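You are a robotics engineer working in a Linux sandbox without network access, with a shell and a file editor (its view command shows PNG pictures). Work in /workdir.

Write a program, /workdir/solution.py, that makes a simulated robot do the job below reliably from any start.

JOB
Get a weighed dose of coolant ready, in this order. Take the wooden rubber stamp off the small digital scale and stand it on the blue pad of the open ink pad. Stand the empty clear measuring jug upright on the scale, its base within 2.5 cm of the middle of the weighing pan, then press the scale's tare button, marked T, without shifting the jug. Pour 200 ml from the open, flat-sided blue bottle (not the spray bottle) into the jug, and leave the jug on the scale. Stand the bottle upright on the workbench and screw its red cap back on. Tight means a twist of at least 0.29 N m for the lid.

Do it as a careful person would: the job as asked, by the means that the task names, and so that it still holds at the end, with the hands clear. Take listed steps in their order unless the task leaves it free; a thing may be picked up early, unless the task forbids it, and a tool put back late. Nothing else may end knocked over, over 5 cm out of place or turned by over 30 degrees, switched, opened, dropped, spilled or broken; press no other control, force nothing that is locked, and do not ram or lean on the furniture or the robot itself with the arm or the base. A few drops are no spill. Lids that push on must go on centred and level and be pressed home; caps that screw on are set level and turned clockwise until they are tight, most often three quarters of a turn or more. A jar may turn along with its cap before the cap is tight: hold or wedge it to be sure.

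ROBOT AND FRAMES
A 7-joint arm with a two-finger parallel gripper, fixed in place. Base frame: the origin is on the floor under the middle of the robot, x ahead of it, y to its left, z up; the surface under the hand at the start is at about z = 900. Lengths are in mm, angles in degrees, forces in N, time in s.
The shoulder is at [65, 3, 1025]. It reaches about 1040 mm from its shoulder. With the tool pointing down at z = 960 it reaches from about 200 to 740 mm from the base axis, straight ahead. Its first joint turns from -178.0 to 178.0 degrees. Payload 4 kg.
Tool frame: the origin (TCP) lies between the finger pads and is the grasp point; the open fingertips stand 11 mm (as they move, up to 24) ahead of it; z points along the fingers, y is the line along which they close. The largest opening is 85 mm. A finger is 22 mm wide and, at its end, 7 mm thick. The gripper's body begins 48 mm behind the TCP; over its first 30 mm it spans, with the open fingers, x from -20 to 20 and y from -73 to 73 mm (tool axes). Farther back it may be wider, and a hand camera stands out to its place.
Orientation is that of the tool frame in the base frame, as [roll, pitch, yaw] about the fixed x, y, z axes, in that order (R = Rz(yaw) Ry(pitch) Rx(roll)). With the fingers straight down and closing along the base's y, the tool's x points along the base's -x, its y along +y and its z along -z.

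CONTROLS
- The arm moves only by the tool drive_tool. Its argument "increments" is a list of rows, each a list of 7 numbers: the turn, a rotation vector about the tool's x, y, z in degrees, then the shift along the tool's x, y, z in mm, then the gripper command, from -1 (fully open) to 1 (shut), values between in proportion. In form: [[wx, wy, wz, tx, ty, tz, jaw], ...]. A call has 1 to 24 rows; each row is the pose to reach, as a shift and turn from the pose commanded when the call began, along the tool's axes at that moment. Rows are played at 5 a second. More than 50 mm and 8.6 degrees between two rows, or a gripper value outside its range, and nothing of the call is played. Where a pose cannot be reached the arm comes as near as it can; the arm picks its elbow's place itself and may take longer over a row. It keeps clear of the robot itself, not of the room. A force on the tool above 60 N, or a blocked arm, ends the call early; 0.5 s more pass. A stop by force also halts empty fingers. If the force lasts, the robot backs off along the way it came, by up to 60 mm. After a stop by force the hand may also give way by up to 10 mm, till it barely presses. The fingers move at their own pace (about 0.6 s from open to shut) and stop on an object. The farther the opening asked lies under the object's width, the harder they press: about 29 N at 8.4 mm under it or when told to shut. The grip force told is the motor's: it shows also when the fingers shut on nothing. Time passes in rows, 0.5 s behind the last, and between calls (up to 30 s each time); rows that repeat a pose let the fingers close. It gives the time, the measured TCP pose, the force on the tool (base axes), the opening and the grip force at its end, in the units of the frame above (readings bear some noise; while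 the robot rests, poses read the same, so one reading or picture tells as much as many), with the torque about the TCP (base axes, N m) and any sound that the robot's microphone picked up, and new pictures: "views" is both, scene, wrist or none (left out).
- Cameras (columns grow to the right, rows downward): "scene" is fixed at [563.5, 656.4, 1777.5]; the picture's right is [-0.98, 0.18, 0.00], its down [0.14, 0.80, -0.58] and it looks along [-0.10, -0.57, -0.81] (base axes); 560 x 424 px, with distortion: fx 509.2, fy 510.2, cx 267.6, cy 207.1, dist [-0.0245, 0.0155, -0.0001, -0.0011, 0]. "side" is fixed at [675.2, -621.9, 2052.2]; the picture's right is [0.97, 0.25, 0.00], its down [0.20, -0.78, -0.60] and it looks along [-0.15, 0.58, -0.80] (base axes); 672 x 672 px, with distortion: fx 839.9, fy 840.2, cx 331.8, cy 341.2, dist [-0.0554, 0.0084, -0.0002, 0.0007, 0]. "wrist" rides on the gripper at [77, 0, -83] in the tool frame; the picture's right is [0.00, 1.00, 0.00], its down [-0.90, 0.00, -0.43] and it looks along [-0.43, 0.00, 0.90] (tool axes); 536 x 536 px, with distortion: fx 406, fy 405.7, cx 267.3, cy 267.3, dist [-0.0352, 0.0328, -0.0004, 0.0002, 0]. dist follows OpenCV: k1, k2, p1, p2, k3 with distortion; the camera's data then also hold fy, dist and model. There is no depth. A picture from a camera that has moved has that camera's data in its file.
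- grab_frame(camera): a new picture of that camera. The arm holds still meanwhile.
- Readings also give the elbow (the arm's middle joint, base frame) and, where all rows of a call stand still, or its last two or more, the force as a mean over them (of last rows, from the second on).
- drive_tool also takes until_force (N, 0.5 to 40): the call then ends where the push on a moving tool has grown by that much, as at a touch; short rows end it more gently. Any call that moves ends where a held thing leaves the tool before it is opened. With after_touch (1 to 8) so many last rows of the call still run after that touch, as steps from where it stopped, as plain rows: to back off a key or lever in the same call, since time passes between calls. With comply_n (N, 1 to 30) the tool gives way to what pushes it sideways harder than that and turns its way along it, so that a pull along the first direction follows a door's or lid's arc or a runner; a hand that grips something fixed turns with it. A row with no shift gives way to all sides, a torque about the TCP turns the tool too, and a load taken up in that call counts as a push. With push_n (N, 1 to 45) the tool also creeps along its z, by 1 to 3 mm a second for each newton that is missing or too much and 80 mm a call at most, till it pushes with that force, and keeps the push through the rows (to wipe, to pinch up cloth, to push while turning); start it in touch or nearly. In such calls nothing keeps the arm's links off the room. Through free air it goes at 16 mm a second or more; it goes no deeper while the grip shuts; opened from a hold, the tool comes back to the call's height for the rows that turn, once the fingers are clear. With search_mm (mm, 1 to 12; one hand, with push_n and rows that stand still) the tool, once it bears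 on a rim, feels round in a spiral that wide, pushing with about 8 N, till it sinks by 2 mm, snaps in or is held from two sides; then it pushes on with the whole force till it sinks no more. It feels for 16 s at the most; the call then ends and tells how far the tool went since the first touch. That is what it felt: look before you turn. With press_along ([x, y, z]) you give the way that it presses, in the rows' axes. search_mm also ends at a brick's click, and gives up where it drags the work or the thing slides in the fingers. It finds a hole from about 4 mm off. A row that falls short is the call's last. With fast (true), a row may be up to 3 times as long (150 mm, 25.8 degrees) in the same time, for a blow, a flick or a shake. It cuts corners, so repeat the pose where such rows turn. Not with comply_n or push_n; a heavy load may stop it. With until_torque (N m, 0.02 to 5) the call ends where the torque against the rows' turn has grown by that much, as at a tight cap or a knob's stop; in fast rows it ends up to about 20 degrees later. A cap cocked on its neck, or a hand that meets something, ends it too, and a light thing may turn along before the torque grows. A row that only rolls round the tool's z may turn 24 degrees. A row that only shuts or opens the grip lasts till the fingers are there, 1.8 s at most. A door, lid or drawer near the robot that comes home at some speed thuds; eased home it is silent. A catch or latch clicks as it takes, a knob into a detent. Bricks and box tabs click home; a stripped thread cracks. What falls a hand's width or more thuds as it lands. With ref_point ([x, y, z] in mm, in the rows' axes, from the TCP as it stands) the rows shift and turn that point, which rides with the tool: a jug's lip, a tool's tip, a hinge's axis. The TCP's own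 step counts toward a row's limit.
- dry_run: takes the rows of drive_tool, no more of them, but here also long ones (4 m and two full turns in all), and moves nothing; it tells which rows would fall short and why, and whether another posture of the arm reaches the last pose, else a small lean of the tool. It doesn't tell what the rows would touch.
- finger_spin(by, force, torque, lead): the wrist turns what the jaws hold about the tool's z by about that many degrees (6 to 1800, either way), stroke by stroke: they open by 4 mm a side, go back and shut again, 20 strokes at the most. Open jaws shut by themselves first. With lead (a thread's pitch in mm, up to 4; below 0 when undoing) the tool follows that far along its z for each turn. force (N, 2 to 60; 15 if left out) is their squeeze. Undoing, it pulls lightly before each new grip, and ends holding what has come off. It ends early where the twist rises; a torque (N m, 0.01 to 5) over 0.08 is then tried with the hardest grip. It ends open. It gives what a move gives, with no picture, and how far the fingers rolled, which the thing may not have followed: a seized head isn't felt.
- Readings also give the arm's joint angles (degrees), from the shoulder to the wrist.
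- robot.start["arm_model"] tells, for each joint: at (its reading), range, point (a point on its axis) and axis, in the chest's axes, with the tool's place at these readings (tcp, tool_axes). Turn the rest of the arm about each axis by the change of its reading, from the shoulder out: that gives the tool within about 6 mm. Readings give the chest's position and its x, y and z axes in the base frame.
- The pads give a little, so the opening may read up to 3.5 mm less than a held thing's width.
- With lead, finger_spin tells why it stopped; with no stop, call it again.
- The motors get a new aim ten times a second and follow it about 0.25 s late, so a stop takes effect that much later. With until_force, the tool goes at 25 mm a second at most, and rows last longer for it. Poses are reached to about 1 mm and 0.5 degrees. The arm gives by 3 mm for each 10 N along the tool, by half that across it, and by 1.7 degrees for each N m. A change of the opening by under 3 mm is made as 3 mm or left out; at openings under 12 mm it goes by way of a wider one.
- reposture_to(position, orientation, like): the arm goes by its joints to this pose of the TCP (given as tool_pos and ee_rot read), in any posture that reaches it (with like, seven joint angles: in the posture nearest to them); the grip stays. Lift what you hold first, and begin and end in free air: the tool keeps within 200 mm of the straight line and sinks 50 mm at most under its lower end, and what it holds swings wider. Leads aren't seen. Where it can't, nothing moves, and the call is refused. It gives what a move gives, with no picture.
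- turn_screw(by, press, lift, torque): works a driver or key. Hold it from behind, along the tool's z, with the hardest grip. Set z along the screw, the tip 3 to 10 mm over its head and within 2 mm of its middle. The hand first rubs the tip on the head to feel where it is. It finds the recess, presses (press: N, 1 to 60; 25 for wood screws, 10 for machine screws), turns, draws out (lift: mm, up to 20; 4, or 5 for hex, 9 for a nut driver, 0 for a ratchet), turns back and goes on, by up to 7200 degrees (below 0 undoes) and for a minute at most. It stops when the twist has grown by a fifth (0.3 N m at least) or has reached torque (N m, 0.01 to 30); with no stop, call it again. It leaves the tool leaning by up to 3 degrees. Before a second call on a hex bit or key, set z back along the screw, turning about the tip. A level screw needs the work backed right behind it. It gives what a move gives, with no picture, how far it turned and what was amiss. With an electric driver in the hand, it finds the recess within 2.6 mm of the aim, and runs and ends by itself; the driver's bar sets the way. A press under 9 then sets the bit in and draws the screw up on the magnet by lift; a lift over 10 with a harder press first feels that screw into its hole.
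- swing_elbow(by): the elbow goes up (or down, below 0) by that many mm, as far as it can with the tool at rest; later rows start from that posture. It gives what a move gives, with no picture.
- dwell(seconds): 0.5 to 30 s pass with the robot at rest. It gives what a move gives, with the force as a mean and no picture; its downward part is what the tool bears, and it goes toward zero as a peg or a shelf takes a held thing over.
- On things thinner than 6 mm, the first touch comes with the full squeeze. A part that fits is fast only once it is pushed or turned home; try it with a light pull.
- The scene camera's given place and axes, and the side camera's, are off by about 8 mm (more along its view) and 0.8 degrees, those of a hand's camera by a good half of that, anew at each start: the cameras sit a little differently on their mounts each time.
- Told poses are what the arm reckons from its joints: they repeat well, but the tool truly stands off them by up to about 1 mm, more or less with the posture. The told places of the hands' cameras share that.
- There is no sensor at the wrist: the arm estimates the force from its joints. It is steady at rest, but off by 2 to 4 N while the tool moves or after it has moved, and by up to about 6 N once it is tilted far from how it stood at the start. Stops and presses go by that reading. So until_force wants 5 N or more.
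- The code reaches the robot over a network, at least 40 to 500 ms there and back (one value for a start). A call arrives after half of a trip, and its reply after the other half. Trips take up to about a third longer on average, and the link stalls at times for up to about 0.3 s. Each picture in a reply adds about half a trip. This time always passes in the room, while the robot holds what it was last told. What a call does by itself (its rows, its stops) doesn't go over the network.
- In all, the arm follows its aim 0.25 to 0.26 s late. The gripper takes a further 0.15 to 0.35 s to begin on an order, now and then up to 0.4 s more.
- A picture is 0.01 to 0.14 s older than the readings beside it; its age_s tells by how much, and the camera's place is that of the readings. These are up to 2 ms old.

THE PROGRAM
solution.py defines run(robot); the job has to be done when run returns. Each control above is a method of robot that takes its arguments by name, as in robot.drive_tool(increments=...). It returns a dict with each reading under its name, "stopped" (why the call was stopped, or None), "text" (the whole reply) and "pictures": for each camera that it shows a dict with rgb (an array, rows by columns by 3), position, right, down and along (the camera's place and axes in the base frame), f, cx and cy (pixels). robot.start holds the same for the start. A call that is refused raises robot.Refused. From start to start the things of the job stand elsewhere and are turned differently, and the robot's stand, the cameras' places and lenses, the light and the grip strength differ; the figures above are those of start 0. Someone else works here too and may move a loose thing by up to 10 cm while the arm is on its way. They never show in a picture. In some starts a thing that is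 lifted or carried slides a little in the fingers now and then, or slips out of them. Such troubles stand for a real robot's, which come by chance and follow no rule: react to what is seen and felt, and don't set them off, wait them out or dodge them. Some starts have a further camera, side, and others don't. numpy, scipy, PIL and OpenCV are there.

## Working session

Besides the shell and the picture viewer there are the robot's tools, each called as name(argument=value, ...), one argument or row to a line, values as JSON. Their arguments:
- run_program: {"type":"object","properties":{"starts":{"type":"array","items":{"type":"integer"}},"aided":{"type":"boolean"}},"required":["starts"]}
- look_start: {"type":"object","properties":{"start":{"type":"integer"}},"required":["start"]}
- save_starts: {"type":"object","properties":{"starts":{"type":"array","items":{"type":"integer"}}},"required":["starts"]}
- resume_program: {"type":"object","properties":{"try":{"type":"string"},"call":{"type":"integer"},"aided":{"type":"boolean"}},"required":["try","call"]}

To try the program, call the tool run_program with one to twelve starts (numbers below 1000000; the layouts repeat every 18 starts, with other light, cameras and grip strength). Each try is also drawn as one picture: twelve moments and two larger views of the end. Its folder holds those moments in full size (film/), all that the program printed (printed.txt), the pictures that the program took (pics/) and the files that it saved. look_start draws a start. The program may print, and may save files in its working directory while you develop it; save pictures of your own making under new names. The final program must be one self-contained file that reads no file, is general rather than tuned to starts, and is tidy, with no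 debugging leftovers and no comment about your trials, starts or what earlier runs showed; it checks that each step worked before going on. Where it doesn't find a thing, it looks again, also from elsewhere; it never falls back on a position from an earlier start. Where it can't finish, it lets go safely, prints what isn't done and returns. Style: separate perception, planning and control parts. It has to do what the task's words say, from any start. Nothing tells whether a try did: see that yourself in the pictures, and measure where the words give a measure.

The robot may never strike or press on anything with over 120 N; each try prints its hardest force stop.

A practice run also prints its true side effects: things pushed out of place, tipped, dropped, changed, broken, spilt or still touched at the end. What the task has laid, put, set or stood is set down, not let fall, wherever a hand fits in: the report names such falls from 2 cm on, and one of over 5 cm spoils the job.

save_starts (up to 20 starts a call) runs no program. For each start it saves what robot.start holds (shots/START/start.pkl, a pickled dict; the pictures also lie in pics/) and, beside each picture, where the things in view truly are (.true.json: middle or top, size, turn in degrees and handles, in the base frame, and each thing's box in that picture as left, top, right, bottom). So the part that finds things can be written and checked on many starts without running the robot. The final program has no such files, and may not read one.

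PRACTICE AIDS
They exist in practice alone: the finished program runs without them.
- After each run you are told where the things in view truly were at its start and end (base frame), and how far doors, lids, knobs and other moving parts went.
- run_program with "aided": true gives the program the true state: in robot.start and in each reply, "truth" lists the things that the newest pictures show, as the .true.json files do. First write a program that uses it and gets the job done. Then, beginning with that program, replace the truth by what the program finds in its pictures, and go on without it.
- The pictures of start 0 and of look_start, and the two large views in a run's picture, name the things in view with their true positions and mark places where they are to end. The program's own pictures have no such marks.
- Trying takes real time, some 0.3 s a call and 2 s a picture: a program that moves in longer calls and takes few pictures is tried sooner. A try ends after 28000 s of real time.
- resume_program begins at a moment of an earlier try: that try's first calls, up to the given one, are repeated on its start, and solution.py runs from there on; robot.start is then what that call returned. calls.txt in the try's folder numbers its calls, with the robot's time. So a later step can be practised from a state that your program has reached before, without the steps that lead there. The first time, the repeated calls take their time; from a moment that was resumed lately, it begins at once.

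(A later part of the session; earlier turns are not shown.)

```bash
cd /workdir && cat src/30_control.py src/40_job.py
```

```text
# ======================================================================================
# Control
# ======================================================================================

class Setback(Exception):
    """Something went wrong that a new attempt at the step may mend."""


def need(value, trouble):
    if value is None or value is False or value is np.False_:
        raise Setback(trouble)
    return value


class Arm:
    """The robot's controls in terms of frames, with the latest readings."""

    MOST_ROWS = 24

    def __init__(self, robot, kinematics):
        self.robot, self.kinematics = robot, kinematics
        self.jaw = -1.0
        self.lost_hold = False      # whether a thing has left the fingers since they last moved
        self._note(robot.start)

    def _note(self, reply):
        self.tool = shift(*reply["tool_pos"])
        self.tool[:3, :3] = Rotation.from_euler("xyz", reply["ee_rot"], degrees=True).as_matrix()
        self.joints = np.array(reply["joint angles"], float)
        self.gap, self.squeeze = reply["finger_gap"], reply["finger_force"]
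        self.clock, self.stopped = reply["clock"], reply.get("stopped") or ""
        self.lost_hold |= "left the tool" in self.stopped
        self.pictures = dict(reply.get("pictures") or {})

    def picture(self, camera):
        """A picture that was taken since the last move."""
        if camera not in self.pictures:
            self.pictures.update(self.robot.grab_frame(camera=camera)["pictures"])
        return self.pictures[camera]

    def wait(self, seconds):
        self._note(self.robot.dwell(seconds=seconds))

    def drive(self, path, **options):
        """Play the frames of a path as the rows of one call."""
        steps = inv(self.tool) @ np.array(path)
        turns = Rotation.from_matrix(steps[:, :3, :3]).as_rotvec(degrees=True)
        self._play(np.column_stack([turns, steps[:, :3, 3]]), **options)

    def _play(self, rows, **options):
        increments = [[*map(float, row), self.jaw] for row in rows]
        self._note(self.robot.drive_tool(increments=increments, **options))

    def move(self, *keys, pace=1.0):
        """Go through these frames along straight lines, easing in and out of each."""
        keys = list(keys)
        while keys:
            rows = []
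            while keys:
                here = rows[-1] if rows else self.tool
                leg = fill_path([here, keys[0]], 31 * pace, 5.4 * pace, eased=True)[1:]
                if len(leg) > self.MOST_ROWS:
                    keys.insert(0, blend(here, keys[0], [0.5])[0])
                elif len(rows) + len(leg) > self.MOST_ROWS:
                    break
                else:
                    rows.extend(leg)
                    keys.pop(0)
            self.drive(rows)
            distance, angle = apart(self.tool, rows[-1])
            need(not self.stopped, f"the arm was stopped ({self.stopped})")
            need(distance < 10 and angle < 4, "the arm fell short of its way")

    def rise_to(self, z):
        self.move(at_height(self.tool, z))

    def glide(self, keys):
        """Go slowly through frames that lie close together, without a stop at each."""
        path = fill_path([self.tool, *keys], 16, 3.2)[1:]
        for rows in np.array_split(path, np.ceil(len(path) / self.MOST_ROWS)):
            self.drive(rows)
            need(not self.stopped, f"the arm was stopped ({self.stopped})")

    def feel(self, key, force, mm=5.0):
        """Go straight toward a frame, and tell whether the hand touched something first."""
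        distance, _ = apart(self.tool, key)
        self.drive(fill_path([self.tool, key], max(mm, distance / 23.5), 5)[1:], until_force=force)
        return bool(self.stopped)

    def roll(self, degrees, step, **options):
        """Turn about the tool's own axis; clockwise from above for a hand that points down."""
        angles = np.linspace(0, degrees, 1 + int(np.clip(np.ceil(abs(degrees) / step), 1, self.MOST_ROWS)))[1:]
        self._play([[0, 0, angle, 0, 0, 0] for angle in angles], **options)

    def hold_still(self, rows, **options):
        self._play(np.zeros((rows, 6)), **options)

    def grip(self, opening):
        jaw = float(1 - 2 * opening / OPEN)
        if jaw != self.jaw:
            self.jaw = jaw
            self.hold_still(2)
            self.lost_hold = False

    def repose(self, joints):
        """Go to a posture along a straight line in the joints."""
        count = max(1, int(np.ceil(np.abs(joints - self.joints)[:6].max() / 60)))
        for posture in np.linspace(self.joints, joints, count + 1)[1:]:
            tool = self.kinematics.forward(posture)[0]
            angles = Rotation.from_matrix(tool[:3, :3]).as_euler("xyz", degrees=True)
            try:
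                self._note(self.robot.reposture_to(position=tool[:3, 3].tolist(), orientation=angles.tolist(),
                                                   like=posture.tolist()))
            except self.robot.Refused:
                self.move(*self.kinematics.forward(np.linspace(self.joints, posture, 5)[1:])[0])
            need(not self.stopped, f"the arm was stopped ({self.stopped})")
            need(np.abs(self.joints - posture)[3:].max() < 60, "the arm took another posture than planned")


class Handler:
    """Looks for things and handles them, keeping track of where they are and of the way back."""

    LOOSE = ("scale", "pad", "stamp", "jug", "bottle", "cap")

    def __init__(self, robot):
        self.kinematics = Kinematics(robot.start["chest position"])
        self.arm = Arm(robot, self.kinematics)
        self.eyes = Eyes()
        self.cameras = [name for name in ("wrist", "side", "scene") if name in robot.start["pictures"]]
        self.places = {}            # the frame of each thing, as last seen
        self.doubtful = set()       # things that may not be there any more
        self.vouched = set()        # things that were doubted, but had not moved
        self.planner = Planner(self.kinematics, self.places)
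        self.held = None            # the name of the thing in the hand, and the plan that took it
        self.grams = 0              # the scale's last reading
        self.way_back = []          # actions that, last one first, put things back and free the hand

    # ---- moving

    def travel(self, posture):
        spheres, ignore = hand_spheres(self.arm.gap), ()
        if self.held:
            name, plan = self.held
            spheres, ignore = laden_spheres(name, plan.grip, plan.width), (name,)
        all_known = self.places.keys() - self.doubtful >= set(self.LOOSE)
        floor = OVER_CLUTTER if all_known else OVER_THINGS if self.places else OVER_ALL
        route = self.planner.route(self.arm.joints, posture, spheres, ignore, floor=floor)
        self.follow(need(route, "the arm has no free way"))

    def follow(self, route):
        for stop in route:
            if self.held:
                self.way_back.append(partial(self.arm.repose, self.arm.joints))
            self.arm.repose(stop)
            self.check_hold()

    def advance(self, *keys, pace=0.8):
        for key in keys:
            self.mark(pace)
            self.arm.move(key, pace=pace)
            self.check_hold()

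    def mark(self, pace=1.0):
        self.way_back.append(partial(self.arm.move, self.arm.tool, pace=pace))

    def go_back(self):
        while self.way_back:
            self.way_back.pop()()
            self.check_hold()

    # ---- looking

    def look(self):
        load = []
        if self.held:
            name, plan = self.held
            load = [apply(inv(plan.grip), part * [1.15, 1.15, 1.03]) for part in LOOKS[name].body if name != "jug"]
        return self.eyes.hand_view(self.arm.picture("wrist"), self.arm.gap, load)

    def look_round(self):
        """Pictures of the whole bench from above."""
        headings = np.linspace(-68, 60, 5)
        reach = min(6 * self.planner.leeway, 12) * self.planner.chance.uniform(-0.5, 1)
        here = self.kinematics.bearing_to(self.arm.tool[:3, 3])
        self.travel(self.kinematics.overview(np.clip(here, headings[0], headings[-1])))
        self.arm.grip(OPEN)
        pictures = []
        for heading in headings[::-1] if here > 0 else headings:
            self.arm.repose(self.kinematics.overview(heading, reach))
            pictures.append(self.arm.picture("wrist"))
        return pictures

    def visit(self, name, frame, distance, swing):
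        """Bring the hand's camera to a view of a thing at this frame, if there is such a view."""
        point = apply(frame, LOOKS[name].probes.mean(0) / 2)
        posture = self.planner.viewpoint(point, self.arm.joints, distance, swing, (name, "stamp", "scale"))
        if posture is not None:
            self.travel(posture)
            self.arm.grip(OPEN)

    def standing_loose(self):
        """The loose things that are not in the hand. A capped bottle goes by its cap."""
        apart_from = [self.held and self.held[0], cap_is_on_neck(self.places) and "bottle"]
        return [name for name in self.LOOSE if name not in apart_from]

    def confirm(self, *names, slack=12.0):
        """Check in a new picture that these things are still in their places, and note just where."""
        view = self.look()
        others = [name for name in self.standing_loose() if name not in names]
        for name in [*names, *others]:
            old = self.places[name]
            found = self.eyes.fit(name, [view], old)
            if name in self.vouched and found is None:
                continue
            if name in others:
                if found is None and self.eyes.has_moved(name, view, self.places):
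                    self.doubtful.add(name)
            elif found is None or apart(found, old)[0] > slack:
                self.doubtful.add(name)
            else:
                self.places[name] = found
        self.settle_doubts()

    def settle_doubts(self):
        need(not self.doubtful, f"not where it was: the {', the '.join(sorted(self.doubtful))}")

    def outlooks(self, name):
        """Where a lost thing may be, and from which side to look: first about its old place."""
        if name in self.places:
            yield from ((self.places[name], swing) for swing in (0, 50, -50))
        views = [self.eyes.hand_view(picture, OPEN) for picture in self.look_round()]
        yield from itertools.product(self.eyes.hunches(name, views, self.places)[:3], (-25, 25))

    def locate(self, name):
        """Look for a thing until it is found."""
        for frame, swing in self.outlooks(name):
            self.visit(name, frame, 440, swing)
            found = self.eyes.find(name, [self.look()], self.places, frame[:3, 3], 180)
            if found is not None:
                unmoved = name in self.places and apart(found, self.places[name])[0] < 6
                (self.vouched.add if unmoved else self.vouched.discard)(name)
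                self.doubtful.discard(name)
                self.places[name] = found
                return
        raise Setback(f"the {name} is not to be seen")

    def weigh(self, likely=range(1000)):
        """The scale's reading, by the first camera that shows a likely one, or None."""
        for camera in self.cameras:
            if camera == "wrist":
                grams = Display.read(self.look(), self.places["scale"], 10)
            else:
                grams = Display.read(View(self.arm.picture(camera)), self.places["scale"], 36)
            if grams in likely:
                self.grams = grams
                return grams
        return None

    # ---- handling

    def come_up(self, plan, name, *beside):
        """Bring the hand before a thing, looking at two stops that all is still in its place."""
        self.arm.grip(plan.opening)
        self.travel(plan.posture)
        self.confirm(name, *beside)
        self.advance(self.places[name] @ plan.lead[1], pace=1.0)
        self.confirm(name, *beside)

    def check_hold(self):
        if self.held:
            name, plan = self.held
            in_place = abs(self.arm.gap - plan.width) < 4.2 and not self.arm.lost_hold
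            need(in_place, f"the {name} is not in the fingers as it should be")

    def take(self, name, plan):
        """Grasp a thing and lift it to the first frame of its way."""
        self.come_up(plan, name)
        self.vouched.discard(name)
        self.doubtful.add(name)
        for key in [*plan.lead[2:], plan.grip]:
            self.mark()
            need(not self.arm.feel(self.places[name] @ key, 9), f"the hand met something at the {name}")
        self.doubtful.discard(name)
        self.arm.grip(0)
        self.held = name, plan
        self.way_back += [self.release, partial(self.lower, self.arm.tool)]
        self.check_hold()
        lifted = plan.way[0] @ plan.grip
        self.arm.move(shift(*self.arm.tool[:2, 3] - lifted[:2, 3]) @ lifted, pace=0.6)
        self.check_hold()

    def lower(self, tool):
        """Lower the held thing till it stands, with the tool about at this frame."""
        height = self.arm.tool[2, 3] - tool[2, 3]
        if height > 3:
            self.arm.move(shift(z=min(48, height)) @ tool, pace=0.8)
            for force in (5, 7):
                self.arm.feel(shift(z=-14) @ tool, force, 2.5)
                if self.arm.tool[2, 3] < tool[2, 3] + 9:
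                    break

    def release(self):
        self.arm.grip(self.held[1].opening)
        self.held = None

    def withdraw(self, distance=RETREAT):
        self.way_back = []
        self.arm.move(self.arm.tool @ shift(z=-distance))

    def transfer(self, name, plan, onto=None):
        """Move a thing by a plan, and see where it stands then."""
        self.take(name, plan)
        self.advance(*(plan.way[1:-1] @ plan.grip))
        goal = plan.way[-1]
        if onto:
            on_it = inv(self.places[onto]) @ goal
            self.confirm(onto)
            goal = self.places[onto] @ on_it
        self.mark()
        self.lower(goal @ plan.grip)
        self.release()
        self.places[name] = goal
        self.withdraw()
        self.confirm(name)

    def give_up_hold(self):
        """Free the hand of a thing that has slipped out, though the fingers may have caught it anew."""
        name, plan = self.held
        self.places[name] = standing(ground(self.places, [self.arm.tool[:3, 3]])[0], 0)
        self.held = None
        self.way_back = [partial(self.arm.rise_to, self.arm.tool[2, 3] + 60), partial(self.arm.grip, plan.opening)]
        if self.arm.gap > 3:
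            top = self.places[name][2, 3] + skin(name)[:, 2].max()
            self.arm.feel(at_height(self.arm.tool, min(top, self.arm.tool[2, 3]) - 15), 6, 2.5)

    def recover(self):
        """Put back what is held, and bring the hand into the open."""
        while self.way_back:
            try:
                if self.held:
                    name, plan = self.held
                    self.doubtful.add(name)
                    self.arm.wait(0.5)
                    if self.arm.lost_hold or self.arm.gap < plan.width / 2:
                        self.give_up_hold()
                self.go_back()
            except Exception as setback:
                print(f"While backing off: {setback}.")


class Job(Handler):
    """The steps of the job. Each looks before it acts, checks its result and can be done anew."""

    FIRM_STROKES = 3

    def __init__(self, robot):
        super().__init__(robot)
        self.surveyed = self.tared = self.dosed = self.inspected = False
        self.firm_strokes = 0
        self.first_places = {}

    def open_steps(self):
        """The steps that remain, in their order, each with its purpose."""
        steps = [(self.surveyed, self.survey, "find the things"),
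                 (self.surveyed and stamp_is_on_pad(self.places), self.move_stamp, "stand the stamp on the ink pad"),
                 (self.surveyed and jug_is_on_pan(self.places), self.move_jug, "stand the jug on the scale"),
                 (self.tared, self.tare, "tare the scale"),
                 (self.dosed, self.pour, "pour the dose and stand the bottle on the bench"),
                 (self.surveyed and cap_is_on_neck(self.places), self.put_cap_on, "screw the cap on"),
                 (self.firm_strokes >= self.FIRM_STROKES, self.tighten_cap, "tighten the cap"),
                 (self.inspected, self.inspect, "check the result")]
        return [(step, purpose) for done, step, purpose in steps if not done]

    def survey(self):
        pictures = self.look_round()
        self.eyes.calibrate(pictures)
        self.places.update(self.eyes.find_all())
        scale = need(self.places.get("scale"), "the scale is not to be seen")
        for offset, distance, swing in (((-40, 400), 480, 0), ((260, 80), 480, 0), ((), 400, -55), ((), 400, 55)):
            self.visit("scale", scale @ shift(*offset), distance, swing)
            pictures.append(self.arm.picture("wrist"))
        need(self.eyes.calibrate(pictures), "the hand's camera cannot be calibrated")
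        self.planner.camera = WRIST_CAMERA @ self.eyes.mount
        self.places.update(self.eyes.find_all())
        for name in self.LOOSE:
            if name not in self.places:
                self.locate(name)
        self.first_places = dict(self.places)
        self.surveyed = True

    def restand(self, name, planning):
        """Move a thing to a bare spot of the bench where the hand gets at it better."""
        known = [self.first_places[other][:3, 3] for other in ("bottle", "jug")]
        plan = planning(partial(self.eyes.bench.bare, known=known), self.arm.joints)
        self.transfer(name, need(plan, f"there is no room to take the {name}"))

    def move_stamp(self):
        for _ in range(2):
            if is_toppled(self.places["stamp"]):
                self.restand("stamp", self.planner.restand_stamp)
        need(not is_toppled(self.places["stamp"]), "the stamp lies on its side")
        self.transfer("stamp", need(self.planner.stamp_to_pad(self.arm.joints), "the pad is out of reach"), "pad")
        need(stamp_is_on_pad(self.places), "the stamp is not squarely on the pad")

    def move_jug(self):
        plan = self.planner.jug_to_scale(self.arm.joints)
        if plan is None:
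            self.restand("jug", self.planner.restand_jug)
            plan = need(self.planner.jug_to_scale(self.arm.joints), "the jug is out of reach")
        self.transfer("jug", plan, "scale")
        self.tared = self.tared and self.grams > 2
        need(jug_is_on_pan(self.places), "the jug is not in the middle of the pan")

    def tare(self):
        plan = need(self.planner.press(self.arm.joints), "the tare button is out of reach")
        self.come_up(plan, "scale", "jug")
        self.mark()
        pressed = self.places["scale"] @ plan.grip @ shift(z=9)
        need(not self.arm.feel(pressed @ shift(z=-25), 9), "the hand met something over the button")
        need(self.arm.feel(pressed, 7 + 2 * self.planner.leeway, 2.5), "the fingers missed the button")
        self.go_back()
        self.arm.grip(OPEN)
        self.confirm("jug")
        need(self.weigh(range(2)), "the scale does not show zero")
        self.tared = True

    def pour(self):
        pour = self.planner.pour(self.arm.joints)
        if pour is None:
            self.restand("bottle", self.planner.restand_bottle)
            pour = need(self.planner.pour(self.arm.joints), "there is no room to take the bottle")
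        self.places["bottle"] = pour.bottle
        self.take("bottle", pour.plan)
        self.follow(pour.route)
        doser = Doser(self.arm, pour.arc, pour.last_tilt, self.watch_bottle, self.weigh, self.grams)
        self.way_back.append(partial(doser.swing_to, SAFE_TILT))
        for tilt in (SAFE_TILT, FIRST_TILT):
            doser.swing_to(tilt)
            self.watch_bottle()
            self.watch_jug()
        print(f"The scale shows {doser.pour()} g.")
        self.dosed = True
        self.go_back()
        self.confirm("bottle")

    def watch_bottle(self):
        self.check_hold()
        need(self.eyes.holds_bottle(self.arm.picture("wrist"), self.arm.gap, BODY_GRIP), "the bottle has slid")

    def watch_jug(self):
        """The held bottle hides the jug from the hand's camera, so the fixed ones must check on it."""
        pictures = [] if "jug" in self.vouched else [self.arm.picture(camera) for camera in self.cameras[1:]]
        if any(self.eyes.jug_has_moved(picture, self.places) for picture in pictures):
            self.doubtful.add("jug")
        self.settle_doubts()

    def put_cap_on(self):
        if self.planner.capping_posture() is None or self.planner.bottle_crowds_cap(self.arm.joints):
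            self.restand("bottle", self.planner.restand_bottle)
        self.take("cap", need(self.planner.lift_cap(self.arm.joints), "the cap is out of reach"))
        self.travel(need(self.planner.capping_posture(), "the neck is out of reach"))
        self.confirm("bottle")
        above = self.arm.tool[2, 3]
        self.seat_cap()
        self.held, self.places["cap"] = None, self.places["bottle"] @ shift(z=CAP_HOME)
        self.way_back = [partial(self.arm.rise_to, above), partial(self.arm.grip, OPEN)]
        room_to_turn = self.arm.joints[6] - self.kinematics.LOW[6]
        self.twist(min(room_to_turn, 275), step=14, push=min(0.7 * self.arm.squeeze, 25), torque=2 * TIGHT)
        self.go_back()
        self.confirm("cap")

    def seat_cap(self):
        """Set the held cap on the neck, dabbing round the aim in a spiral till it sinks."""
        cap = self.eyes.held_cap(self.arm.picture("wrist"), self.arm.gap, self.held[1].grip)
        seat = shift(*apply(self.places["bottle"], (0, 0, CAP_SEAT)) - cap[:3, 3]) @ self.arm.tool
        self.mark()
        for dab in range(45):
            aim = shift(*0.75 * np.sqrt(dab) * turn("z", 137.5 * dab)[:3, 0]) @ seat
            self.arm.move(shift(z=21) @ aim, pace=0.6)
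            need(self.arm.feel(shift(z=-10) @ aim, 6, 2.0), "the cap missed the neck")
            self.check_hold()
            if self.arm.tool[2, 3] < seat[2, 3] + 6:
                return
        raise Setback("the cap does not go onto the neck")

    def twist(self, degrees, step, push, torque):
        """Turn clockwise under a push, and tell whether the twist grew to this torque."""
        self.arm.hold_still(4, push_n=float(push))
        self.arm.roll(degrees, step, push_n=float(push), until_torque=torque)
        reached = "torque" in self.arm.stopped
        self.arm.hold_still(3, push_n=2)
        return reached

    def tighten_cap(self):
        """Twist the cap by its top, where a hard push holds the bottle fast on the bench.

        The arm's sense of torque is rough, so it must feel the cap tight in several strokes.
        """
        for stroke in range(12):
            if stroke % 4 == 0:
                self.travel(need(self.planner.capping_posture("cap"), "the cap is out of reach"))
            self.confirm("cap")
            touch = shift(*self.places["cap"][:3, 3]) @ shift(z=CAP_HEIGHT + 24) @ hand(yaw_of(self.arm.tool))
            self.way_back = [partial(self.arm.rise_to, self.arm.tool[2, 3]), partial(self.arm.grip, OPEN)]
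            self.arm.grip(18)
            self.arm.move(shift(z=16) @ touch, pace=0.6)
            need(self.arm.feel(shift(z=-8) @ touch, 6, 2.0), "the fingers missed the cap")
            self.firm_strokes += self.twist(50, step=4, push=45, torque=TIGHT + 0.1)
            self.go_back()
            if self.firm_strokes >= self.FIRM_STROKES:
                self.confirm("cap")
                return
        raise Setback("the cap does not get tight")

    def inspect(self):
        views = [self.eyes.hand_view(picture, OPEN) for picture in self.look_round()]
        for name in self.standing_loose():
            found = self.eyes.fit(name, views, self.places[name])
            if name not in self.vouched and (found is None or apart(found, self.places[name])[0] > 9):
                self.doubtful.add(name)
        self.settle_doubts()
        self.inspected = True

    def work(self):
        """Do the open steps, beginning anew after a setback, and return those that remain."""
        setbacks = Counter()
        while self.open_steps() and max(setbacks.values(), default=0) < 8:
            try:
                for name in filter(self.doubtful.__contains__, self.LOOSE):
                    self.locate(name)
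                self.open_steps()[0][0]()
                self.vouched.clear()
                self.planner.leeway = self.eyes.leeway = 0
            except Exception as setback:
                print(f"Setback: {setback}.")
                purpose = self.open_steps()[0][1]
                self.planner.leeway = self.eyes.leeway = setbacks[purpose]
                setbacks[purpose] += 1
                self.recover()
        return self.open_steps()


def stamp_is_on_pad(places):
    foot = apply(inv(places["pad"]) @ places["stamp"], slab(62, 32, 1, 0))
    return bool((np.abs(foot[:, :2]) < (47, 28)).all()) and not is_toppled(places["stamp"])


def jug_is_on_pan(places):
    return bool(norm((places["jug"] - places["scale"])[:2, 3]) < 15)


def cap_is_on_neck(places):
    return bool(places["cap"][2, 3] > BENCH + CAP_HOME / 2)


def run(robot):
    for _, purpose in Job(robot).work():
        print(f"Not done: {purpose}.")
```

```bash
cd /workdir && cat src/10_perception.py src/15_display.py
```

```text
# ======================================================================================
# Perception
# ======================================================================================

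# The tones of a picture are its lightness, warmth and greenness, as logarithms and with the
# bench's wood at zero. A cue weighs them so that a thing stands out from what lies round it.
# LINE is the cue for edges that may show light or dark, as those of clear things do.
GREY, DARK, BLUE, BROWN, RED, LINE = (0, -8, 0), (-3, 0, 0), (0, -3, 0), (0, 6, 0), (0, 0, -6), ()

# How a thing looks. `body` lists convex parts, whose joint outline shows by `cue`, and `marks`
# lists further outlines (cue, points). The points `probes` have tones between the two `tones`.
# After a turn by `period` the thing looks the same.
Looks = namedtuple("Looks", "cue body marks probes tones period")
Fit = namedtuple("Fit", "score frame good")


def loft(*sections):
    return [np.vstack(pair) for pair in zip(sections, sections[1:])]


def ball(radius, z):
    return np.vstack([ring(radius * np.cos(angle), z + radius * np.sin(angle)) for angle in np.linspace(-1.4, 1.4, 11)])


BLUISH, REDDISH = ((-4, -4, -0.6), (0.5, -0.62, 0.12)), ((-4, 0.15, -2), (0.4, 3, -0.22))
WOODEN = ((-0.6, -0.14, -0.08), (0.5, 0.2, 0.08))
JUG_RIM = loft(ring(58.5, JUG_HEIGHT), ring(7, 144, (-64.5, 0)))
JUG_HANDLE = [*loft(slab(40, 23, 2, 131, (77, 0)), slab(33, 21, 2, 138, (74.5, 0))),
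              *loft(slab(10, 20, 3, 31, (93, 0)), slab(10, 22, 3, 124, (95, 0)))]
LOOKS = {
    "scale": Looks(GREY, loft(*(slab(218, 167, 18, z, (-16.5, 0)) for z in (10, PAN_HEIGHT))),
                   [(DARK, ring(9.25, 20, BUTTON[:2])), (LINE, slab(25, 61, 0.5, DISPLAY[2], DISPLAY[:2]))],
                   ring(62, PAN_HEIGHT), ((-1, -0.6, -0.15), (1.2, -0.14, 0.05)), 360),
    "stamp": Looks(BROWN, [*loft(slab(60, 28.5, 2, 3.5), slab(60, 28.5, 2, 18)),
                           *loft(ring(9, 18), ring(6.5, 37), ball(KNOB_RADIUS, KNOB_HEIGHT))],
                   [], ring(9, KNOB_HEIGHT), ((-1.8, 0.14, -0.2), (0.6, 1.2, 0.08)), 180),
    "pad": Looks(DARK, loft(*(slab(110, 144, 3, z, (0, 36)) for z in (0, 11))), [(BLUE, slab(96, 58, 1, PAD_HEIGHT))],
                 slab(80, 46, 20, PAD_HEIGHT), BLUISH, 360),
    "jug": Looks(LINE, loft(ring(50, 0), ring(58.5, JUG_HEIGHT)),
                 [(LINE, part) for part in (ring(48.3, 4), *JUG_RIM, *JUG_HANDLE)],
                 ring(35, 70), ((-0.9, -0.45, -0.1), (0.8, 0.05, 0.08)), 360),
    "bottle": Looks(BLUE, loft(slab(116, 57, 20, 6), slab(116, 57, 20, 140), slab(108, 52, 20, 157),
                               slab(80, 47, 20, 171), slab(62, 43, 20, 187), ring(17.5, 198), ring(17, 209.5)),
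                    [(LINE, ring(17, 209.5))], slab(70, 24, 12, 168), BLUISH, 180),
    "cap": Looks(RED, [np.vstack([ring(20, 0), ring(20, 19), ring(18.3, 21.5)])], [], ring(9, 20), REDDISH, 0),
    "spray": Looks(BLUE, loft(slab(80, 52, 24, 5), slab(80, 52, 24, 85), ring(14, 170)), [],
                   ring(10, 140), BLUISH, 180),
    "folder": Looks(RED, [apply(shift(z=46) @ turn("x", 90), np.vstack([ring(12, -51), ring(12, 51)]))], [],
                    ring(7, 50), REDDISH, 180),
}
OTHER_ATTITUDES = {     # how else than standing on the bench a thing may come to rest
    "stamp": [shift(z=KNOB_RADIUS) @ fall @ shift(z=-KNOB_HEIGHT) for fall in (turn("x", 89), turn("y", 108))],
    "cap": [shift(z=CAP_HOME)],
}
FINGERTIP = Looks(DARK, [np.vstack([slab(width, 7, 0.5, z) for width, z in ((22, -12), (21.5, -3), (17.5, -0.4))])],
                  [], ring(1, -5), None, 0)


class View:
    """A picture, with the frame of the camera that took it."""

    def __init__(self, picture):
        self.frame = shift(*picture["position"])
        axes = np.column_stack([picture["right"], picture["down"], picture["along"]])
        self.frame[:3, :3] = Rotation.from_matrix(axes).as_matrix()
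        self.told = self.frame
        self.focus = np.array([picture["f"], picture.get("fy", picture["f"])])
        self.centre = np.array([picture["cx"], picture["cy"]])
        self.bulge = picture.get("dist", (0, 0))[:2]
        red, green, blue = cv2.split(np.log(picture["rgb"] + np.float32(6)))
        self.tones = cv2.merge([green, red - blue, green - (red + blue) / 2])
        self.clear = np.ones_like(green)        # 0 where the hand or its load is in the way

    def _swell(self, flat):
        square = np.minimum(flat[..., :1] ** 2 + flat[..., 1:] ** 2, 1)
        return 1 + square * (self.bulge[0] + square * self.bulge[1])

    def project(self, points):
        local = apply(inv(self.frame), points)
        flat = local[..., :2] / np.maximum(local[..., 2:], 10)
        return self.centre + self.focus * flat * self._swell(flat)

    def rays(self, pixels):
        """The directions, in the camera's axes, in which these pixels look."""
        flat = (pixels - self.centre) / self.focus
        return np.pad(flat / self._swell(flat / self._swell(flat)), ((0, 0), (0, 1)), constant_values=1)

    def mm_per_pixel(self, point):
        return norm(point - self.frame[:3, 3]) / self.focus[0]

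    def covers(self, points):
        return bool((sample(self.clear, self.project(points)) > 0.5).all())

    def shows(self, tones):
        """1 where the picture is clear and has tones between these two."""
        low, high = np.float32(tones)
        return self.clear * (cv2.inRange(cv2.blur(self.tones, (3, 3)), low, high) > 0)

    def paint(self, mask, part, value):
        cv2.fillConvexPoly(mask, cv2.convexHull(self.project(part).round().astype(np.int32)), value)

    def hide(self, part):
        self.paint(self.clear, part, 0)

    def outline(self, part):
        """Points along the outline of a convex part, and its outward normals in the picture."""
        corners = part[cv2.convexHull(np.float32(self.project(part)), returnPoints=False)[:, 0]]
        corners = np.vstack([corners, corners[:1]])
        run = np.append(0, np.cumsum(norm(np.diff(corners, axis=0), axis=1)))
        stops = np.linspace(0, run[-1], int(3.5 * np.sqrt(run[-1])), endpoint=False)
        points, ahead = (np.column_stack([np.interp(stops + lead, run, column) for column in corners.T])
                         for lead in (0, 0.5))
        return points, unit(self.project(ahead) - self.project(points))[:, ::-1] * [1, -1]

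    def edges(self, looks, frame):
        """The edges (cue, points, normals) that a thing at this frame would show."""
        parts = [apply(frame, part) for part in looks.body]
        points, normals = (np.vstack(pieces) for pieces in zip(*map(self.outline, parts)))
        if len(parts) > 1:
            cover = np.zeros_like(self.clear)
            for part in parts:
                self.paint(cover, part, 1)
            outer = sample(cover, self.project(points) + 2.5 * normals) < 0.5
            points, normals = points[outer], normals[outer]
        return [(looks.cue, points, normals)] + [(cue, *self.outline(apply(frame, mark))) for cue, mark in looks.marks]


def sample(image, pixels):
    """The values of an image at these pixels; 0 outside it."""
    grid = np.float32(pixels).reshape(len(pixels), -1, 2)
    return cv2.remap(image, grid, None, cv2.INTER_LINEAR).reshape(pixels.shape[:-1] + image.shape[2:])


def level_grid(middle, reach, step):
    """A square of level points about a point."""
    steps = np.arange(-round(reach / step), round(reach / step) + 1) * step
    return np.stack(np.meshgrid(steps, steps, [0], indexing="ij"), -1)[:, :, 0] + middle


class Matcher:
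    """Fits the edges of one thing to some views."""

    COARSE = 8.0

    def __init__(self, looks, views):
        self.looks, self.views = looks, views
        self.radius = norm(np.vstack(looks.body + [mark for _, mark in looks.marks])[:, :2], axis=1).max()
        self._fields = {}

    def _field(self, view, cue, blur):
        """At each pixel, the drop in a cue, or for LINE the doubled direction across any line."""
        if (view, cue, blur) not in self._fields:
            image = cv2.transform(view.tones, np.float32([cue or (1, 0.5, 0)]))
            image = cv2.GaussianBlur(image, (0, 0), blur if cue else 1)
            x, y = (cv2.Sobel(image, -1, *order, scale=0.125) for order in ((1, 0), (0, 1)))
            if cue:
                field = cv2.merge([x, y]) * np.float32(-2.5 * np.hypot(blur, 1.3))
            else:
                strength = cv2.GaussianBlur(x * x + y * y, (0, 0), 1.5) + 0.012 ** 2
                field = cv2.GaussianBlur(cv2.merge([x * x - y * y, 2 * x * y]) / strength[..., None], (0, 0), blur)
            self._fields[view, cue, blur] = field
        return self._fields[view, cue, blur]

    def _views_of(self, frame):
        middle = apply(frame, self.looks.probes.mean(0))
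        return [view for view in self.views if np.abs(view.project(middle) - view.centre).max()
                < view.centre[0] + self.radius / view.mm_per_pixel(middle)]

    def _evidence(self, frame, moves, step):
        """After each of some small moves of a frame: how many edge points fit, and of how many."""
        total, count = np.zeros(len(moves)), np.full(len(moves), 1.0)
        for view in self._views_of(frame):
            blur = 2.0 ** np.clip(np.round(np.log2(0.5 * step / view.mm_per_pixel(frame[:3, 3]))), 0, 3)
            for cue, points, normals in view.edges(self.looks, frame):
                pixels = view.project(apply(moves, points))
                x, y = normals.T
                facing = normals if cue else np.column_stack([x * x - y * y, 2 * x * y])
                answer = np.einsum("mni,ni->mn", sample(self._field(view, cue, blur), pixels), facing)
                seen = sample(view.clear, pixels)
                total += (seen * (answer / (1 + np.abs(answer)) if cue else answer)).sum(1)
                count += (0.92 * seen + 0.08).sum(1)
        return total, count

    def scores(self, frame, moves, step):
        """How well the edges fit, up to 1."""
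        return np.divide(*self._evidence(frame, moves, step))

    def tone_share(self, points, unseen=0):
        """For each set of probe points, the share that has the thing's tones; `unseen` if hidden."""
        hits, seen = np.full(len(points), 3.0 * unseen), np.full(len(points), 3.0)
        for view in self.views:
            pixels = view.project(points)
            hits += sample(view.shows(self.looks.tones), pixels).sum(1)
            seen += sample(view.clear, pixels).sum(1)
        return hits / seen

    def refine(self, frame, steps=(4, 2, 1, 0.4), plane=None):
        """The best fit near a frame, and its score. It moves in the x-y plane of `plane`."""
        for step in steps:
            pivot = shift(*frame[:3, 3]) if plane is None else plane
            turns = range(-2, 3) if self.looks.period else [0]
            moves = pivot @ np.array([shift(x * step, y * step) @ turn("z", angle * step * 70 / self.radius)
                                      for x in range(-2, 3) for y in range(-2, 3) for angle in turns]) @ inv(pivot)
            scores = self.scores(frame, moves, step)
            frame = moves[scores.argmax()] @ frame
        return frame, scores.max()

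    def _best_turn(self, frame, period):
        turned = [shift(*frame[:3, 3]) @ turn("z", angle) @ shift(*-frame[:3, 3]) @ frame
                  for angle in range(0, period or 1, 6)]
        total, count = np.hstack([self._evidence(candidate, np.eye(4)[None], 3) for candidate in turned])
        total[0] += 5       # in doubt, leave it as it is
        return turned[np.argmax(total - 0.15 * count)]

    def search(self, spots, attitude):
        """The best fits, with their scores, of a thing in this attitude at any of the spots."""
        period = 360 if is_toppled(attitude) else self.looks.period
        yaws = range(0, period, 15) if period and self.looks.cue else [0]
        tiles = np.unique(spots // 200, axis=0, return_inverse=True)[1].ravel()
        scores = np.zeros((len(spots), len(yaws)))
        for tile, (column, yaw) in itertools.product(set(tiles), enumerate(yaws)):
            middle = spots[tiles == tile].mean(0)
            moves = np.array([shift(*spot - middle) for spot in spots[tiles == tile]])
            scores[tiles == tile, column] = self.scores(standing(middle, yaw) @ attitude, moves, self.COARSE)
        fits = []
        while len(fits) < 6 and scores.max(initial=0) > 0:
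            row, column = np.unravel_index(scores.argmax(), scores.shape)
            scores[norm(spots - spots[row], axis=1) < 20] = 0
            rough, _ = self.refine(standing(spots[row], yaws[column]) @ attitude, (6, 3, 1.5))
            fits.append(self.refine(self._best_turn(rough, period)))
        return sorted(fits, key=lambda fit: -fit[1])


def wood_tones(views):
    """The tones of the bench: the warmer half of all that is light and neither red nor green."""
    tones = np.vstack([view.tones[::4, ::4].reshape(-1, 3) for view in views])
    tones = tones[(tones[:, 0] > 4.3) & (np.abs(tones[:, 1] - 0.2) < 0.5) & (np.abs(tones[:, 2] - 0.03) < 0.12)]
    warmth = np.uint8(250 * (tones[:, 1] + 0.3))
    return np.median(tones[warmth > cv2.threshold(warmth, 0, 1, cv2.THRESH_OTSU)[0]], 0)


def match_grain(views, reach=25):
    """Pairs of pixels, in two views each, that show the same mark in the bench's wood."""
    woods = [view.shows(WOODEN) for view in views]

    def patch(i, spot, half):
        pixels = views[i].project(level_grid(spot, half, 1))
        light = sample(views[i].tones, pixels)[..., 0]
        return cv2.GaussianBlur(light, (0, 0), 1.2) - cv2.GaussianBlur(light, (0, 0), 5)

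    for i, view in enumerate(views):
        inner = cv2.erode(woods[i], np.ones((27, 27)), borderValue=0).astype(np.uint8)
        light = cv2.GaussianBlur(view.tones[..., 0], (0, 0), 1.5)
        corners = cv2.goodFeaturesToTrack(light, 60, 0.02, 14, mask=inner, blockSize=9)
        for pixel in [] if corners is None else corners:
            spot = on_bench(view.frame, view.rays(pixel))[0]
            for j in range(len(views)):
                if j != i and sample(woods[j], views[j].project(spot + ring(18, 0))).mean() > 0.95:
                    likeness = cv2.matchTemplate(patch(j, spot, 16 + reach), patch(i, spot, 16), cv2.TM_CCOEFF_NORMED)
                    _, best, _, (y, x) = cv2.minMaxLoc(cv2.resize(likeness, None, None, 5, 5, cv2.INTER_CUBIC))
                    if best > 0.8:
                        offset = (np.array([x, y]) - 2) / 5 - reach
                        yield i, pixel, j, views[j].project([spot + np.append(offset, 0)])


def on_bench(frames, rays):
    """Where rays, given in their cameras' axes, meet the bench."""
    ways = (frames[..., :3, :3] @ rays[..., None])[..., 0]
    return frames[..., :3, 3] + ways * ((BENCH - frames[..., 2, 3]) / ways[..., 2])[..., None]


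class BenchMap:
    """Where some views show the bench's top."""

    STEP = 10.0

    def __init__(self, views):
        self.grid = level_grid((300, 0, BENCH), 1000, self.STEP)
        wooden, seen = np.sum([[sample(image, view.project(self.grid)) for image in (view.shows(WOODEN), view.clear)]
                               for view in views], 0)
        self.wood = cv2.morphologyEx(np.uint8(wooden > 0.5), cv2.MORPH_CLOSE, np.ones((4, 4)))
        _, labels, stats, _ = cv2.connectedComponentsWithStats(self.wood)
        agreed = (labels == 1 + stats[1:, cv2.CC_STAT_AREA].argmax()) & (wooden > 0.6 * seen)
        broad = cv2.morphologyEx(np.uint8(agreed), cv2.MORPH_OPEN, np.ones((6, 6)))
        self.edge = cv2.convexHull(np.float32(self.grid[broad > 0, :2]))

    def depth(self, spots):
        """How far each spot lies within the bench's edge."""
        return np.array([cv2.pointPolygonTest(self.edge, spot[:2], True) for spot in spots])

    def bare(self, spots, radius, known):
        """Which spots have only wood within the radius, but for what stood at the known points."""
        wood = self.wood | np.any([norm(self.grid - point, axis=-1) < 105 for point in known], 0)
        free = self.STEP * cv2.distanceTransform(wood, cv2.DIST_L2, 5)
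        cells = np.clip(((spots - self.grid[0, 0])[:, :2] / self.STEP).round(), 0, len(self.grid) - 1).astype(int)
        return np.minimum(free[cells[:, 0], cells[:, 1]], self.depth(spots)) > radius


def ground(places, spots):
    """The spots, set onto the bench or onto the pan or pad that lies there."""
    spots = np.array(spots, float)
    spots[:, 2] = BENCH
    for name, (half, height) in SUPPORTS.items():
        if name in places:
            spots[(np.abs(apply(inv(places[name]), spots)[:, :2]) < half).all(1), 2] = BENCH + height
    return spots


class Eyes:
    """Finds the things in the pictures of the hand's camera."""

    LEAST_SCORE = {"scale": 0.38, "stamp": 0.38, "pad": 0.38, "jug": 0.33, "bottle": 0.38, "cap": 0.38,
                   "spray": 0.3, "folder": 0.38}

    def __init__(self):
        self.wood = None
        self.mount = np.eye(4)      # the hand's camera, in the frame in which it is said to be
        self.overviews, self.bench = [], None
        self.leeway = 0             # with more of it, a search takes poorer fits

    def hand_view(self, picture, gap, load=()):
        """`load` holds convex parts, in the tool's frame, round a thing in the hand."""
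        view = View(picture)
        view.frame = view.told @ self.mount
        view.tones -= self.wood
        for part in [*finger_parts(gap), *load]:
            view.hide(apply(view.told @ inv(WRIST_CAMERA), part))
        return view

    def take_in(self, pictures):
        """Keep these pictures as the overviews, and learn the wood's tones from them."""
        self.wood = wood_tones([View(picture) for picture in pictures])
        self.overviews = [self.hand_view(picture, OPEN) for picture in pictures]
        self.bench = BenchMap(self.overviews)

    def calibrate(self, pictures):
        """Find how the camera really sits on the hand, from pictures taken with the hand open.

        Marks in the wood must come out at the same place from all sides, and the fingertips where
        they are.
        """
        self.take_in(pictures)
        views = self.overviews
        pairs = [(i, views[i].rays(a)[0], j, views[j].rays(b)[0]) for i, a, j, b in match_grain(views)]
        if len(pairs) < 30:
            return False
        first, first_rays, second, second_rays = map(np.array, zip(*pairs))
        blurred = View({**pictures[0], "rgb": np.mean([picture["rgb"] for picture in pictures], 0, np.float32)})

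        def tamed(misses):
            return misses / (1 + (misses / 0.8) ** 2) ** 0.25

        def grain_misses(offset):
            frames = np.array([view.told for view in views]) @ nudge(offset)
            gaps = on_bench(frames[first], first_rays) - on_bench(frames[second], second_rays)
            return np.append(tamed(gaps[:, :2]), offset / [4, 4, 7, 0.3, 0.3, 0.3])

        def all_misses(offset):
            blurred.frame = WRIST_CAMERA @ nudge(offset)
            return np.append(grain_misses(offset), np.tile(tamed(0.25 * (blurred.project(tips) - tip_pixels)), 30))

        rough = least_squares(grain_misses, np.zeros(6)).x
        blurred.frame = WRIST_CAMERA @ nudge(rough)
        tips = np.array([(0, side * (OPEN / 2 + 3.5), fingertip_reach(OPEN)) for side in (1, -1)])
        fits = [Matcher(FINGERTIP, [blurred]).refine(shift(*tip), (1, 0.5, 0.2, 0.1)) for tip in tips]
        tip_pixels = blurred.project([frame[:3, 3] for frame, _ in fits])
        self.mount = nudge(least_squares(all_misses, rough).x)
        self.take_in(pictures)
        return True

    def _accepts(self, name, matcher, frame, score):
        tones = matcher.tone_share(apply(frame, matcher.looks.probes)[None], unseen=1)[0]
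        return score > self.LEAST_SCORE[name] and tones > 0.35

    def fit(self, name, views, guess):
        """The frame of a thing that stands about at the guess, or None."""
        matcher = Matcher(LOOKS[name], views)
        frame, score = matcher.refine(guess)
        return frame if self._accepts(name, matcher, frame, score) else None

    def _search(self, name, views, places, middle, reach, attitude):
        """The best fits within reach of a point, and whether each is good enough.

        The thing must be over the bench, and not where `places` has another one.
        """
        others = {other: frame for other, frame in places.items() if other != name}
        matcher = Matcher(LOOKS[name], views)
        spots = ground(others, level_grid(middle, reach, matcher.COARSE).reshape(-1, 3))
        probes = apply(attitude, LOOKS[name].probes)
        probes = ring(norm(probes[:, :2], axis=1).mean(), probes[:, 2].mean(), count=8)
        shares = np.concatenate([matcher.tone_share(chunk[:, None] + probes) for chunk in np.array_split(spots, 3)])
        spots = spots[shares > 0.3]
        shares = shares[shares > 0.3] * (self.bench.depth(spots) > -30)
        for other in () if name in SUPPORTS else others.keys() - SUPPORTS:
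            shares[norm(spots + attitude[:3, 3] - others[other][:3, 3], axis=1) < 38] = 0
        fits = matcher.search(spots[shares > 0.75 * shares.max(initial=0)], attitude)
        margin = 0.03 * max(3 - self.leeway, 0)
        return [Fit(score, frame, self._accepts(name, matcher, frame, score - margin)) for frame, score in fits]

    def _candidates(self, name, views, places, middle=(300, 0, BENCH), reach=850):
        attitudes = [np.eye(4)] + (OTHER_ATTITUDES.get(name, []) if name in places else [])
        fits = [fit for attitude in attitudes for fit in self._search(name, views, places, middle, reach, attitude)]
        return sorted(fits, key=lambda fit: -fit.score)

    def find(self, name, views, places, *region):
        """The frame of a thing anywhere on the bench, or within a region (middle, reach), or None."""
        return next((fit.frame for fit in self._candidates(name, views, places, *region) if fit.good), None)

    def hunches(self, name, views, places):
        """The frames, best first, at which a closer look might find a thing."""
        frames = []
        for fit in self._candidates(name, views, places):
            if all(apart(fit.frame, frame)[0] > 120 for frame in frames):
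                frames.append(fit.frame)
        return frames

    def find_all(self):
        """The frames of the things that the overviews show."""
        places = {}
        for name in ("scale", "pad", "stamp", "bottle", "cap", "jug", "folder"):
            found = self.find(name, self.overviews, places)
            if found is not None:
                places[name] = found
        if "folder" in places and inv(places["folder"])[0, 3] > 0:
            places["folder"] = places["folder"] @ turn("z", 180)
        spray = self.find("spray", self.overviews, places, places["pad"][:3, 3], 330) if "pad" in places else None
        if spray is not None and min(apart(spray, frame)[0] for frame in places.values()) > 85:
            places["spray"] = spray
        return places

    def held_cap(self, picture, gap, grip):
        """The frame of the cap in the fingers, which may have slid from this grip."""
        view = self.hand_view(picture, gap)
        guess = view.told @ inv(WRIST_CAMERA) @ inv(grip)
        frame, score = Matcher(LOOKS["cap"], [view]).refine(guess, (3, 2, 1, 0.5, 0.25), guess @ turn("x", 90))
        return frame if score > 0.3 else guess

    def holds_bottle(self, picture, gap, grip):
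        """Whether the bottle's shoulder reaches the top of the picture, as it does in this grip."""
        view = self.hand_view(picture, gap)
        bottle = view.told @ inv(grip @ WRIST_CAMERA)
        level = min((inv(bottle) @ view.frame)[2, 3] - 9, 186)
        shoulder = apply(bottle, np.linspace((-12, -20, level), (-12, 20, level), 30))
        return Matcher(LOOKS["bottle"], [view]).tone_share(shoulder[None], unseen=1)[0] > 0.3

    def has_moved(self, name, view, places):
        """Whether a view shows a thing's place, and the thing away from it."""
        if not view.covers(apply(places[name], [(0, 0, 0), LOOKS[name].probes.mean(0)])):
            return False
        found = self.find(name, [view], places, places[name][:3, 3], 115)
        return found is not None and apart(found, places[name])[0] > 12

    @staticmethod
    def jug_has_moved(picture, places):
        """Whether a fixed camera shows the jug away from its place on the scale."""
        view = View(picture)
        view.tones -= wood_tones([view])
        scale, score = Matcher(LOOKS["scale"], [view]).refine(places["scale"], (12, 6, 3, 1.5))
        place = scale @ inv(places["scale"]) @ places["jug"]
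        spots = level_grid(place[:3, 3], 110, Matcher.COARSE).reshape(-1, 3)
        fits = Matcher(LOOKS["jug"], [view]).search(spots, turn("z", yaw_of(place)))
        return any(min(score, jug_score) > 0.44 and apart(jug, place)[0] > 16 for jug, jug_score in fits[:1])


def bow(x, y, half_width, half_height, first=0, last=360):
    angles = np.radians(np.linspace(first, last, 24))
    return list(zip(x + half_width * np.cos(angles), y + half_height * np.sin(angles)))


class Display:
    """Reads the grams off the scale."""

    PIXELS_PER_MM = 3.0
    PITCH = 11.39
    SIZES = {1: 1.06, 2: 1.06, 3: 0.98}     # mm for each unit of the strokes, by the number of digits
    STROKES = {
        "0": [bow(5.7, 8.2, 3.45, 5, 0, 180) + bow(5.7, 5.9, 3.45, 5, 180, 360) + [(9.15, 8.2)]],
        "1": [[(2.4, 11.2), (6.2, 13.1), (6.2, 1)], [(2.4, 1), (9.7, 1)]],
        "2": [bow(5.7, 10.1, 3.4, 3, 170, -35) + [(2.8, 3.2), (1.9, 1.1), (9.6, 1.1)]],
        "3": [bow(5.6, 10.3, 3.3, 2.9, 165, -100), bow(5.6, 4.1, 3.6, 3.1, 100, -165)],
        "4": [[(8.05, 1), (8.05, 13.1), (7.2, 13.1), (1.4, 4), (10.3, 3.9)]],
        "5": [[(9, 13.05), (2.7, 13.05), (2.3, 7.2)] + bow(5.7, 4.6, 3.7, 3.6, 130, -155)],
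        "6": [bow(5.9, 4.6, 3.35, 3.7), bow(6, 6.9, 3.85, 6.3, 45, 215)],
        "7": [[(1.9, 12.9), (9.4, 12.9), (6.6, 8.2), (5.1, 4.6), (4.5, 1)]],
        "8": [bow(5.7, 10.4, 3.2, 2.9), bow(5.7, 4.1, 3.55, 3.3)],
        "9": [bow(5.5, 9.5, 3.35, 3.7), bow(5.4, 7.2, 3.85, 6.3, 225, 395)],
        "g": [bow(5.8, 5.5, 3.6, 4.4), [(9.8, 9.8)] + bow(6.1, 0, 3.7, 3.4, 0, -145)],
    }

    @classmethod
    def _glyph(cls, sign, blur):
        """The picture of a sign, at the size at which the display is sampled."""
        fine = 3 * cls.PIXELS_PER_MM
        lines = [np.int32(fine * (np.array(stroke) - [-0.3, 15.2]) * [1, -1]) for stroke in cls.STROKES[sign]]
        image = cv2.polylines(np.zeros((round(20 * fine), round(12 * fine)), np.uint8), lines, False, 1)
        image = cv2.dilate(image, cv2.getStructuringElement(cv2.MORPH_ELLIPSE, (round(2.8 * fine), round(2.1 * fine))))
        return cv2.GaussianBlur(np.float32(image), (0, 0), max(blur, 0.4) * fine)[1::3, 1::3]

    @classmethod
    def _likeness(cls, ink, blur):
        """How like each sign the picture is at each place, whatever the slope of the glare."""
        glyphs = [cls._glyph(sign, blur) for sign in cls.STROKES]
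        slopes = [(ramp - ramp.mean()) / norm(ramp - ramp.mean()) for ramp in np.indices(glyphs[0].shape, np.float32)]
        glyphs = [glyph - sum(slope * (slope * glyph).sum() for slope in slopes) for glyph in glyphs]
        answers = np.array([cv2.matchTemplate(ink, pattern, cv2.TM_CCOEFF_NORMED) for pattern in slopes + glyphs])
        return answers[2:] / np.sqrt(np.maximum(1 - (answers[:2] ** 2).sum(0), 0.1))

    @classmethod
    def _best_text(cls, view, scale, reach, count):
        """The likeliest number of so many digits, and the likeness of each sign of its text."""
        step = cls.SIZES[count] / cls.PIXELS_PER_MM
        down, right = (np.arange(-half - reach, half + reach, step) for half in (13, 28))
        spots = DISPLAY - np.stack(np.meshgrid(down, right, [0], indexing="ij"), -1)[:, :, 0]
        light = np.exp(sample(view.tones, view.project(apply(scale, spots)))[..., 0])
        likeness = cls._likeness(light.mean() - light, 0.62 * view.mm_per_pixel(apply(scale, DISPLAY)))
        starts = [round(cls.PIXELS_PER_MM * cls.PITCH * place) for place in [*range(count), count + 0.5]]
        cells = [likeness[:, :, start:start + likeness.shape[2] - starts[-1]] for start in starts]
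        best = np.array([cell[:10].max(0) for cell in cells[:-1]] + [cells[-1][10]])
        row, column = np.unravel_index(best.sum(0).argmax(), best.shape[1:])
        return int("".join(str(cell[:10, row, column].argmax()) for cell in cells[:-1])), best[:, row, column]

    @classmethod
    def read(cls, view, scale, reach=10):
        """The grams shown within `reach` of where the display should be, or None."""
        grams, likeness = max((cls._best_text(view, scale, reach, count) for count in cls.SIZES),
                              key=lambda text: (text[1] - 0.6).sum())
        return grams if likeness[:-1].min() > 0.75 and likeness[-1] > 0.65 else None
```

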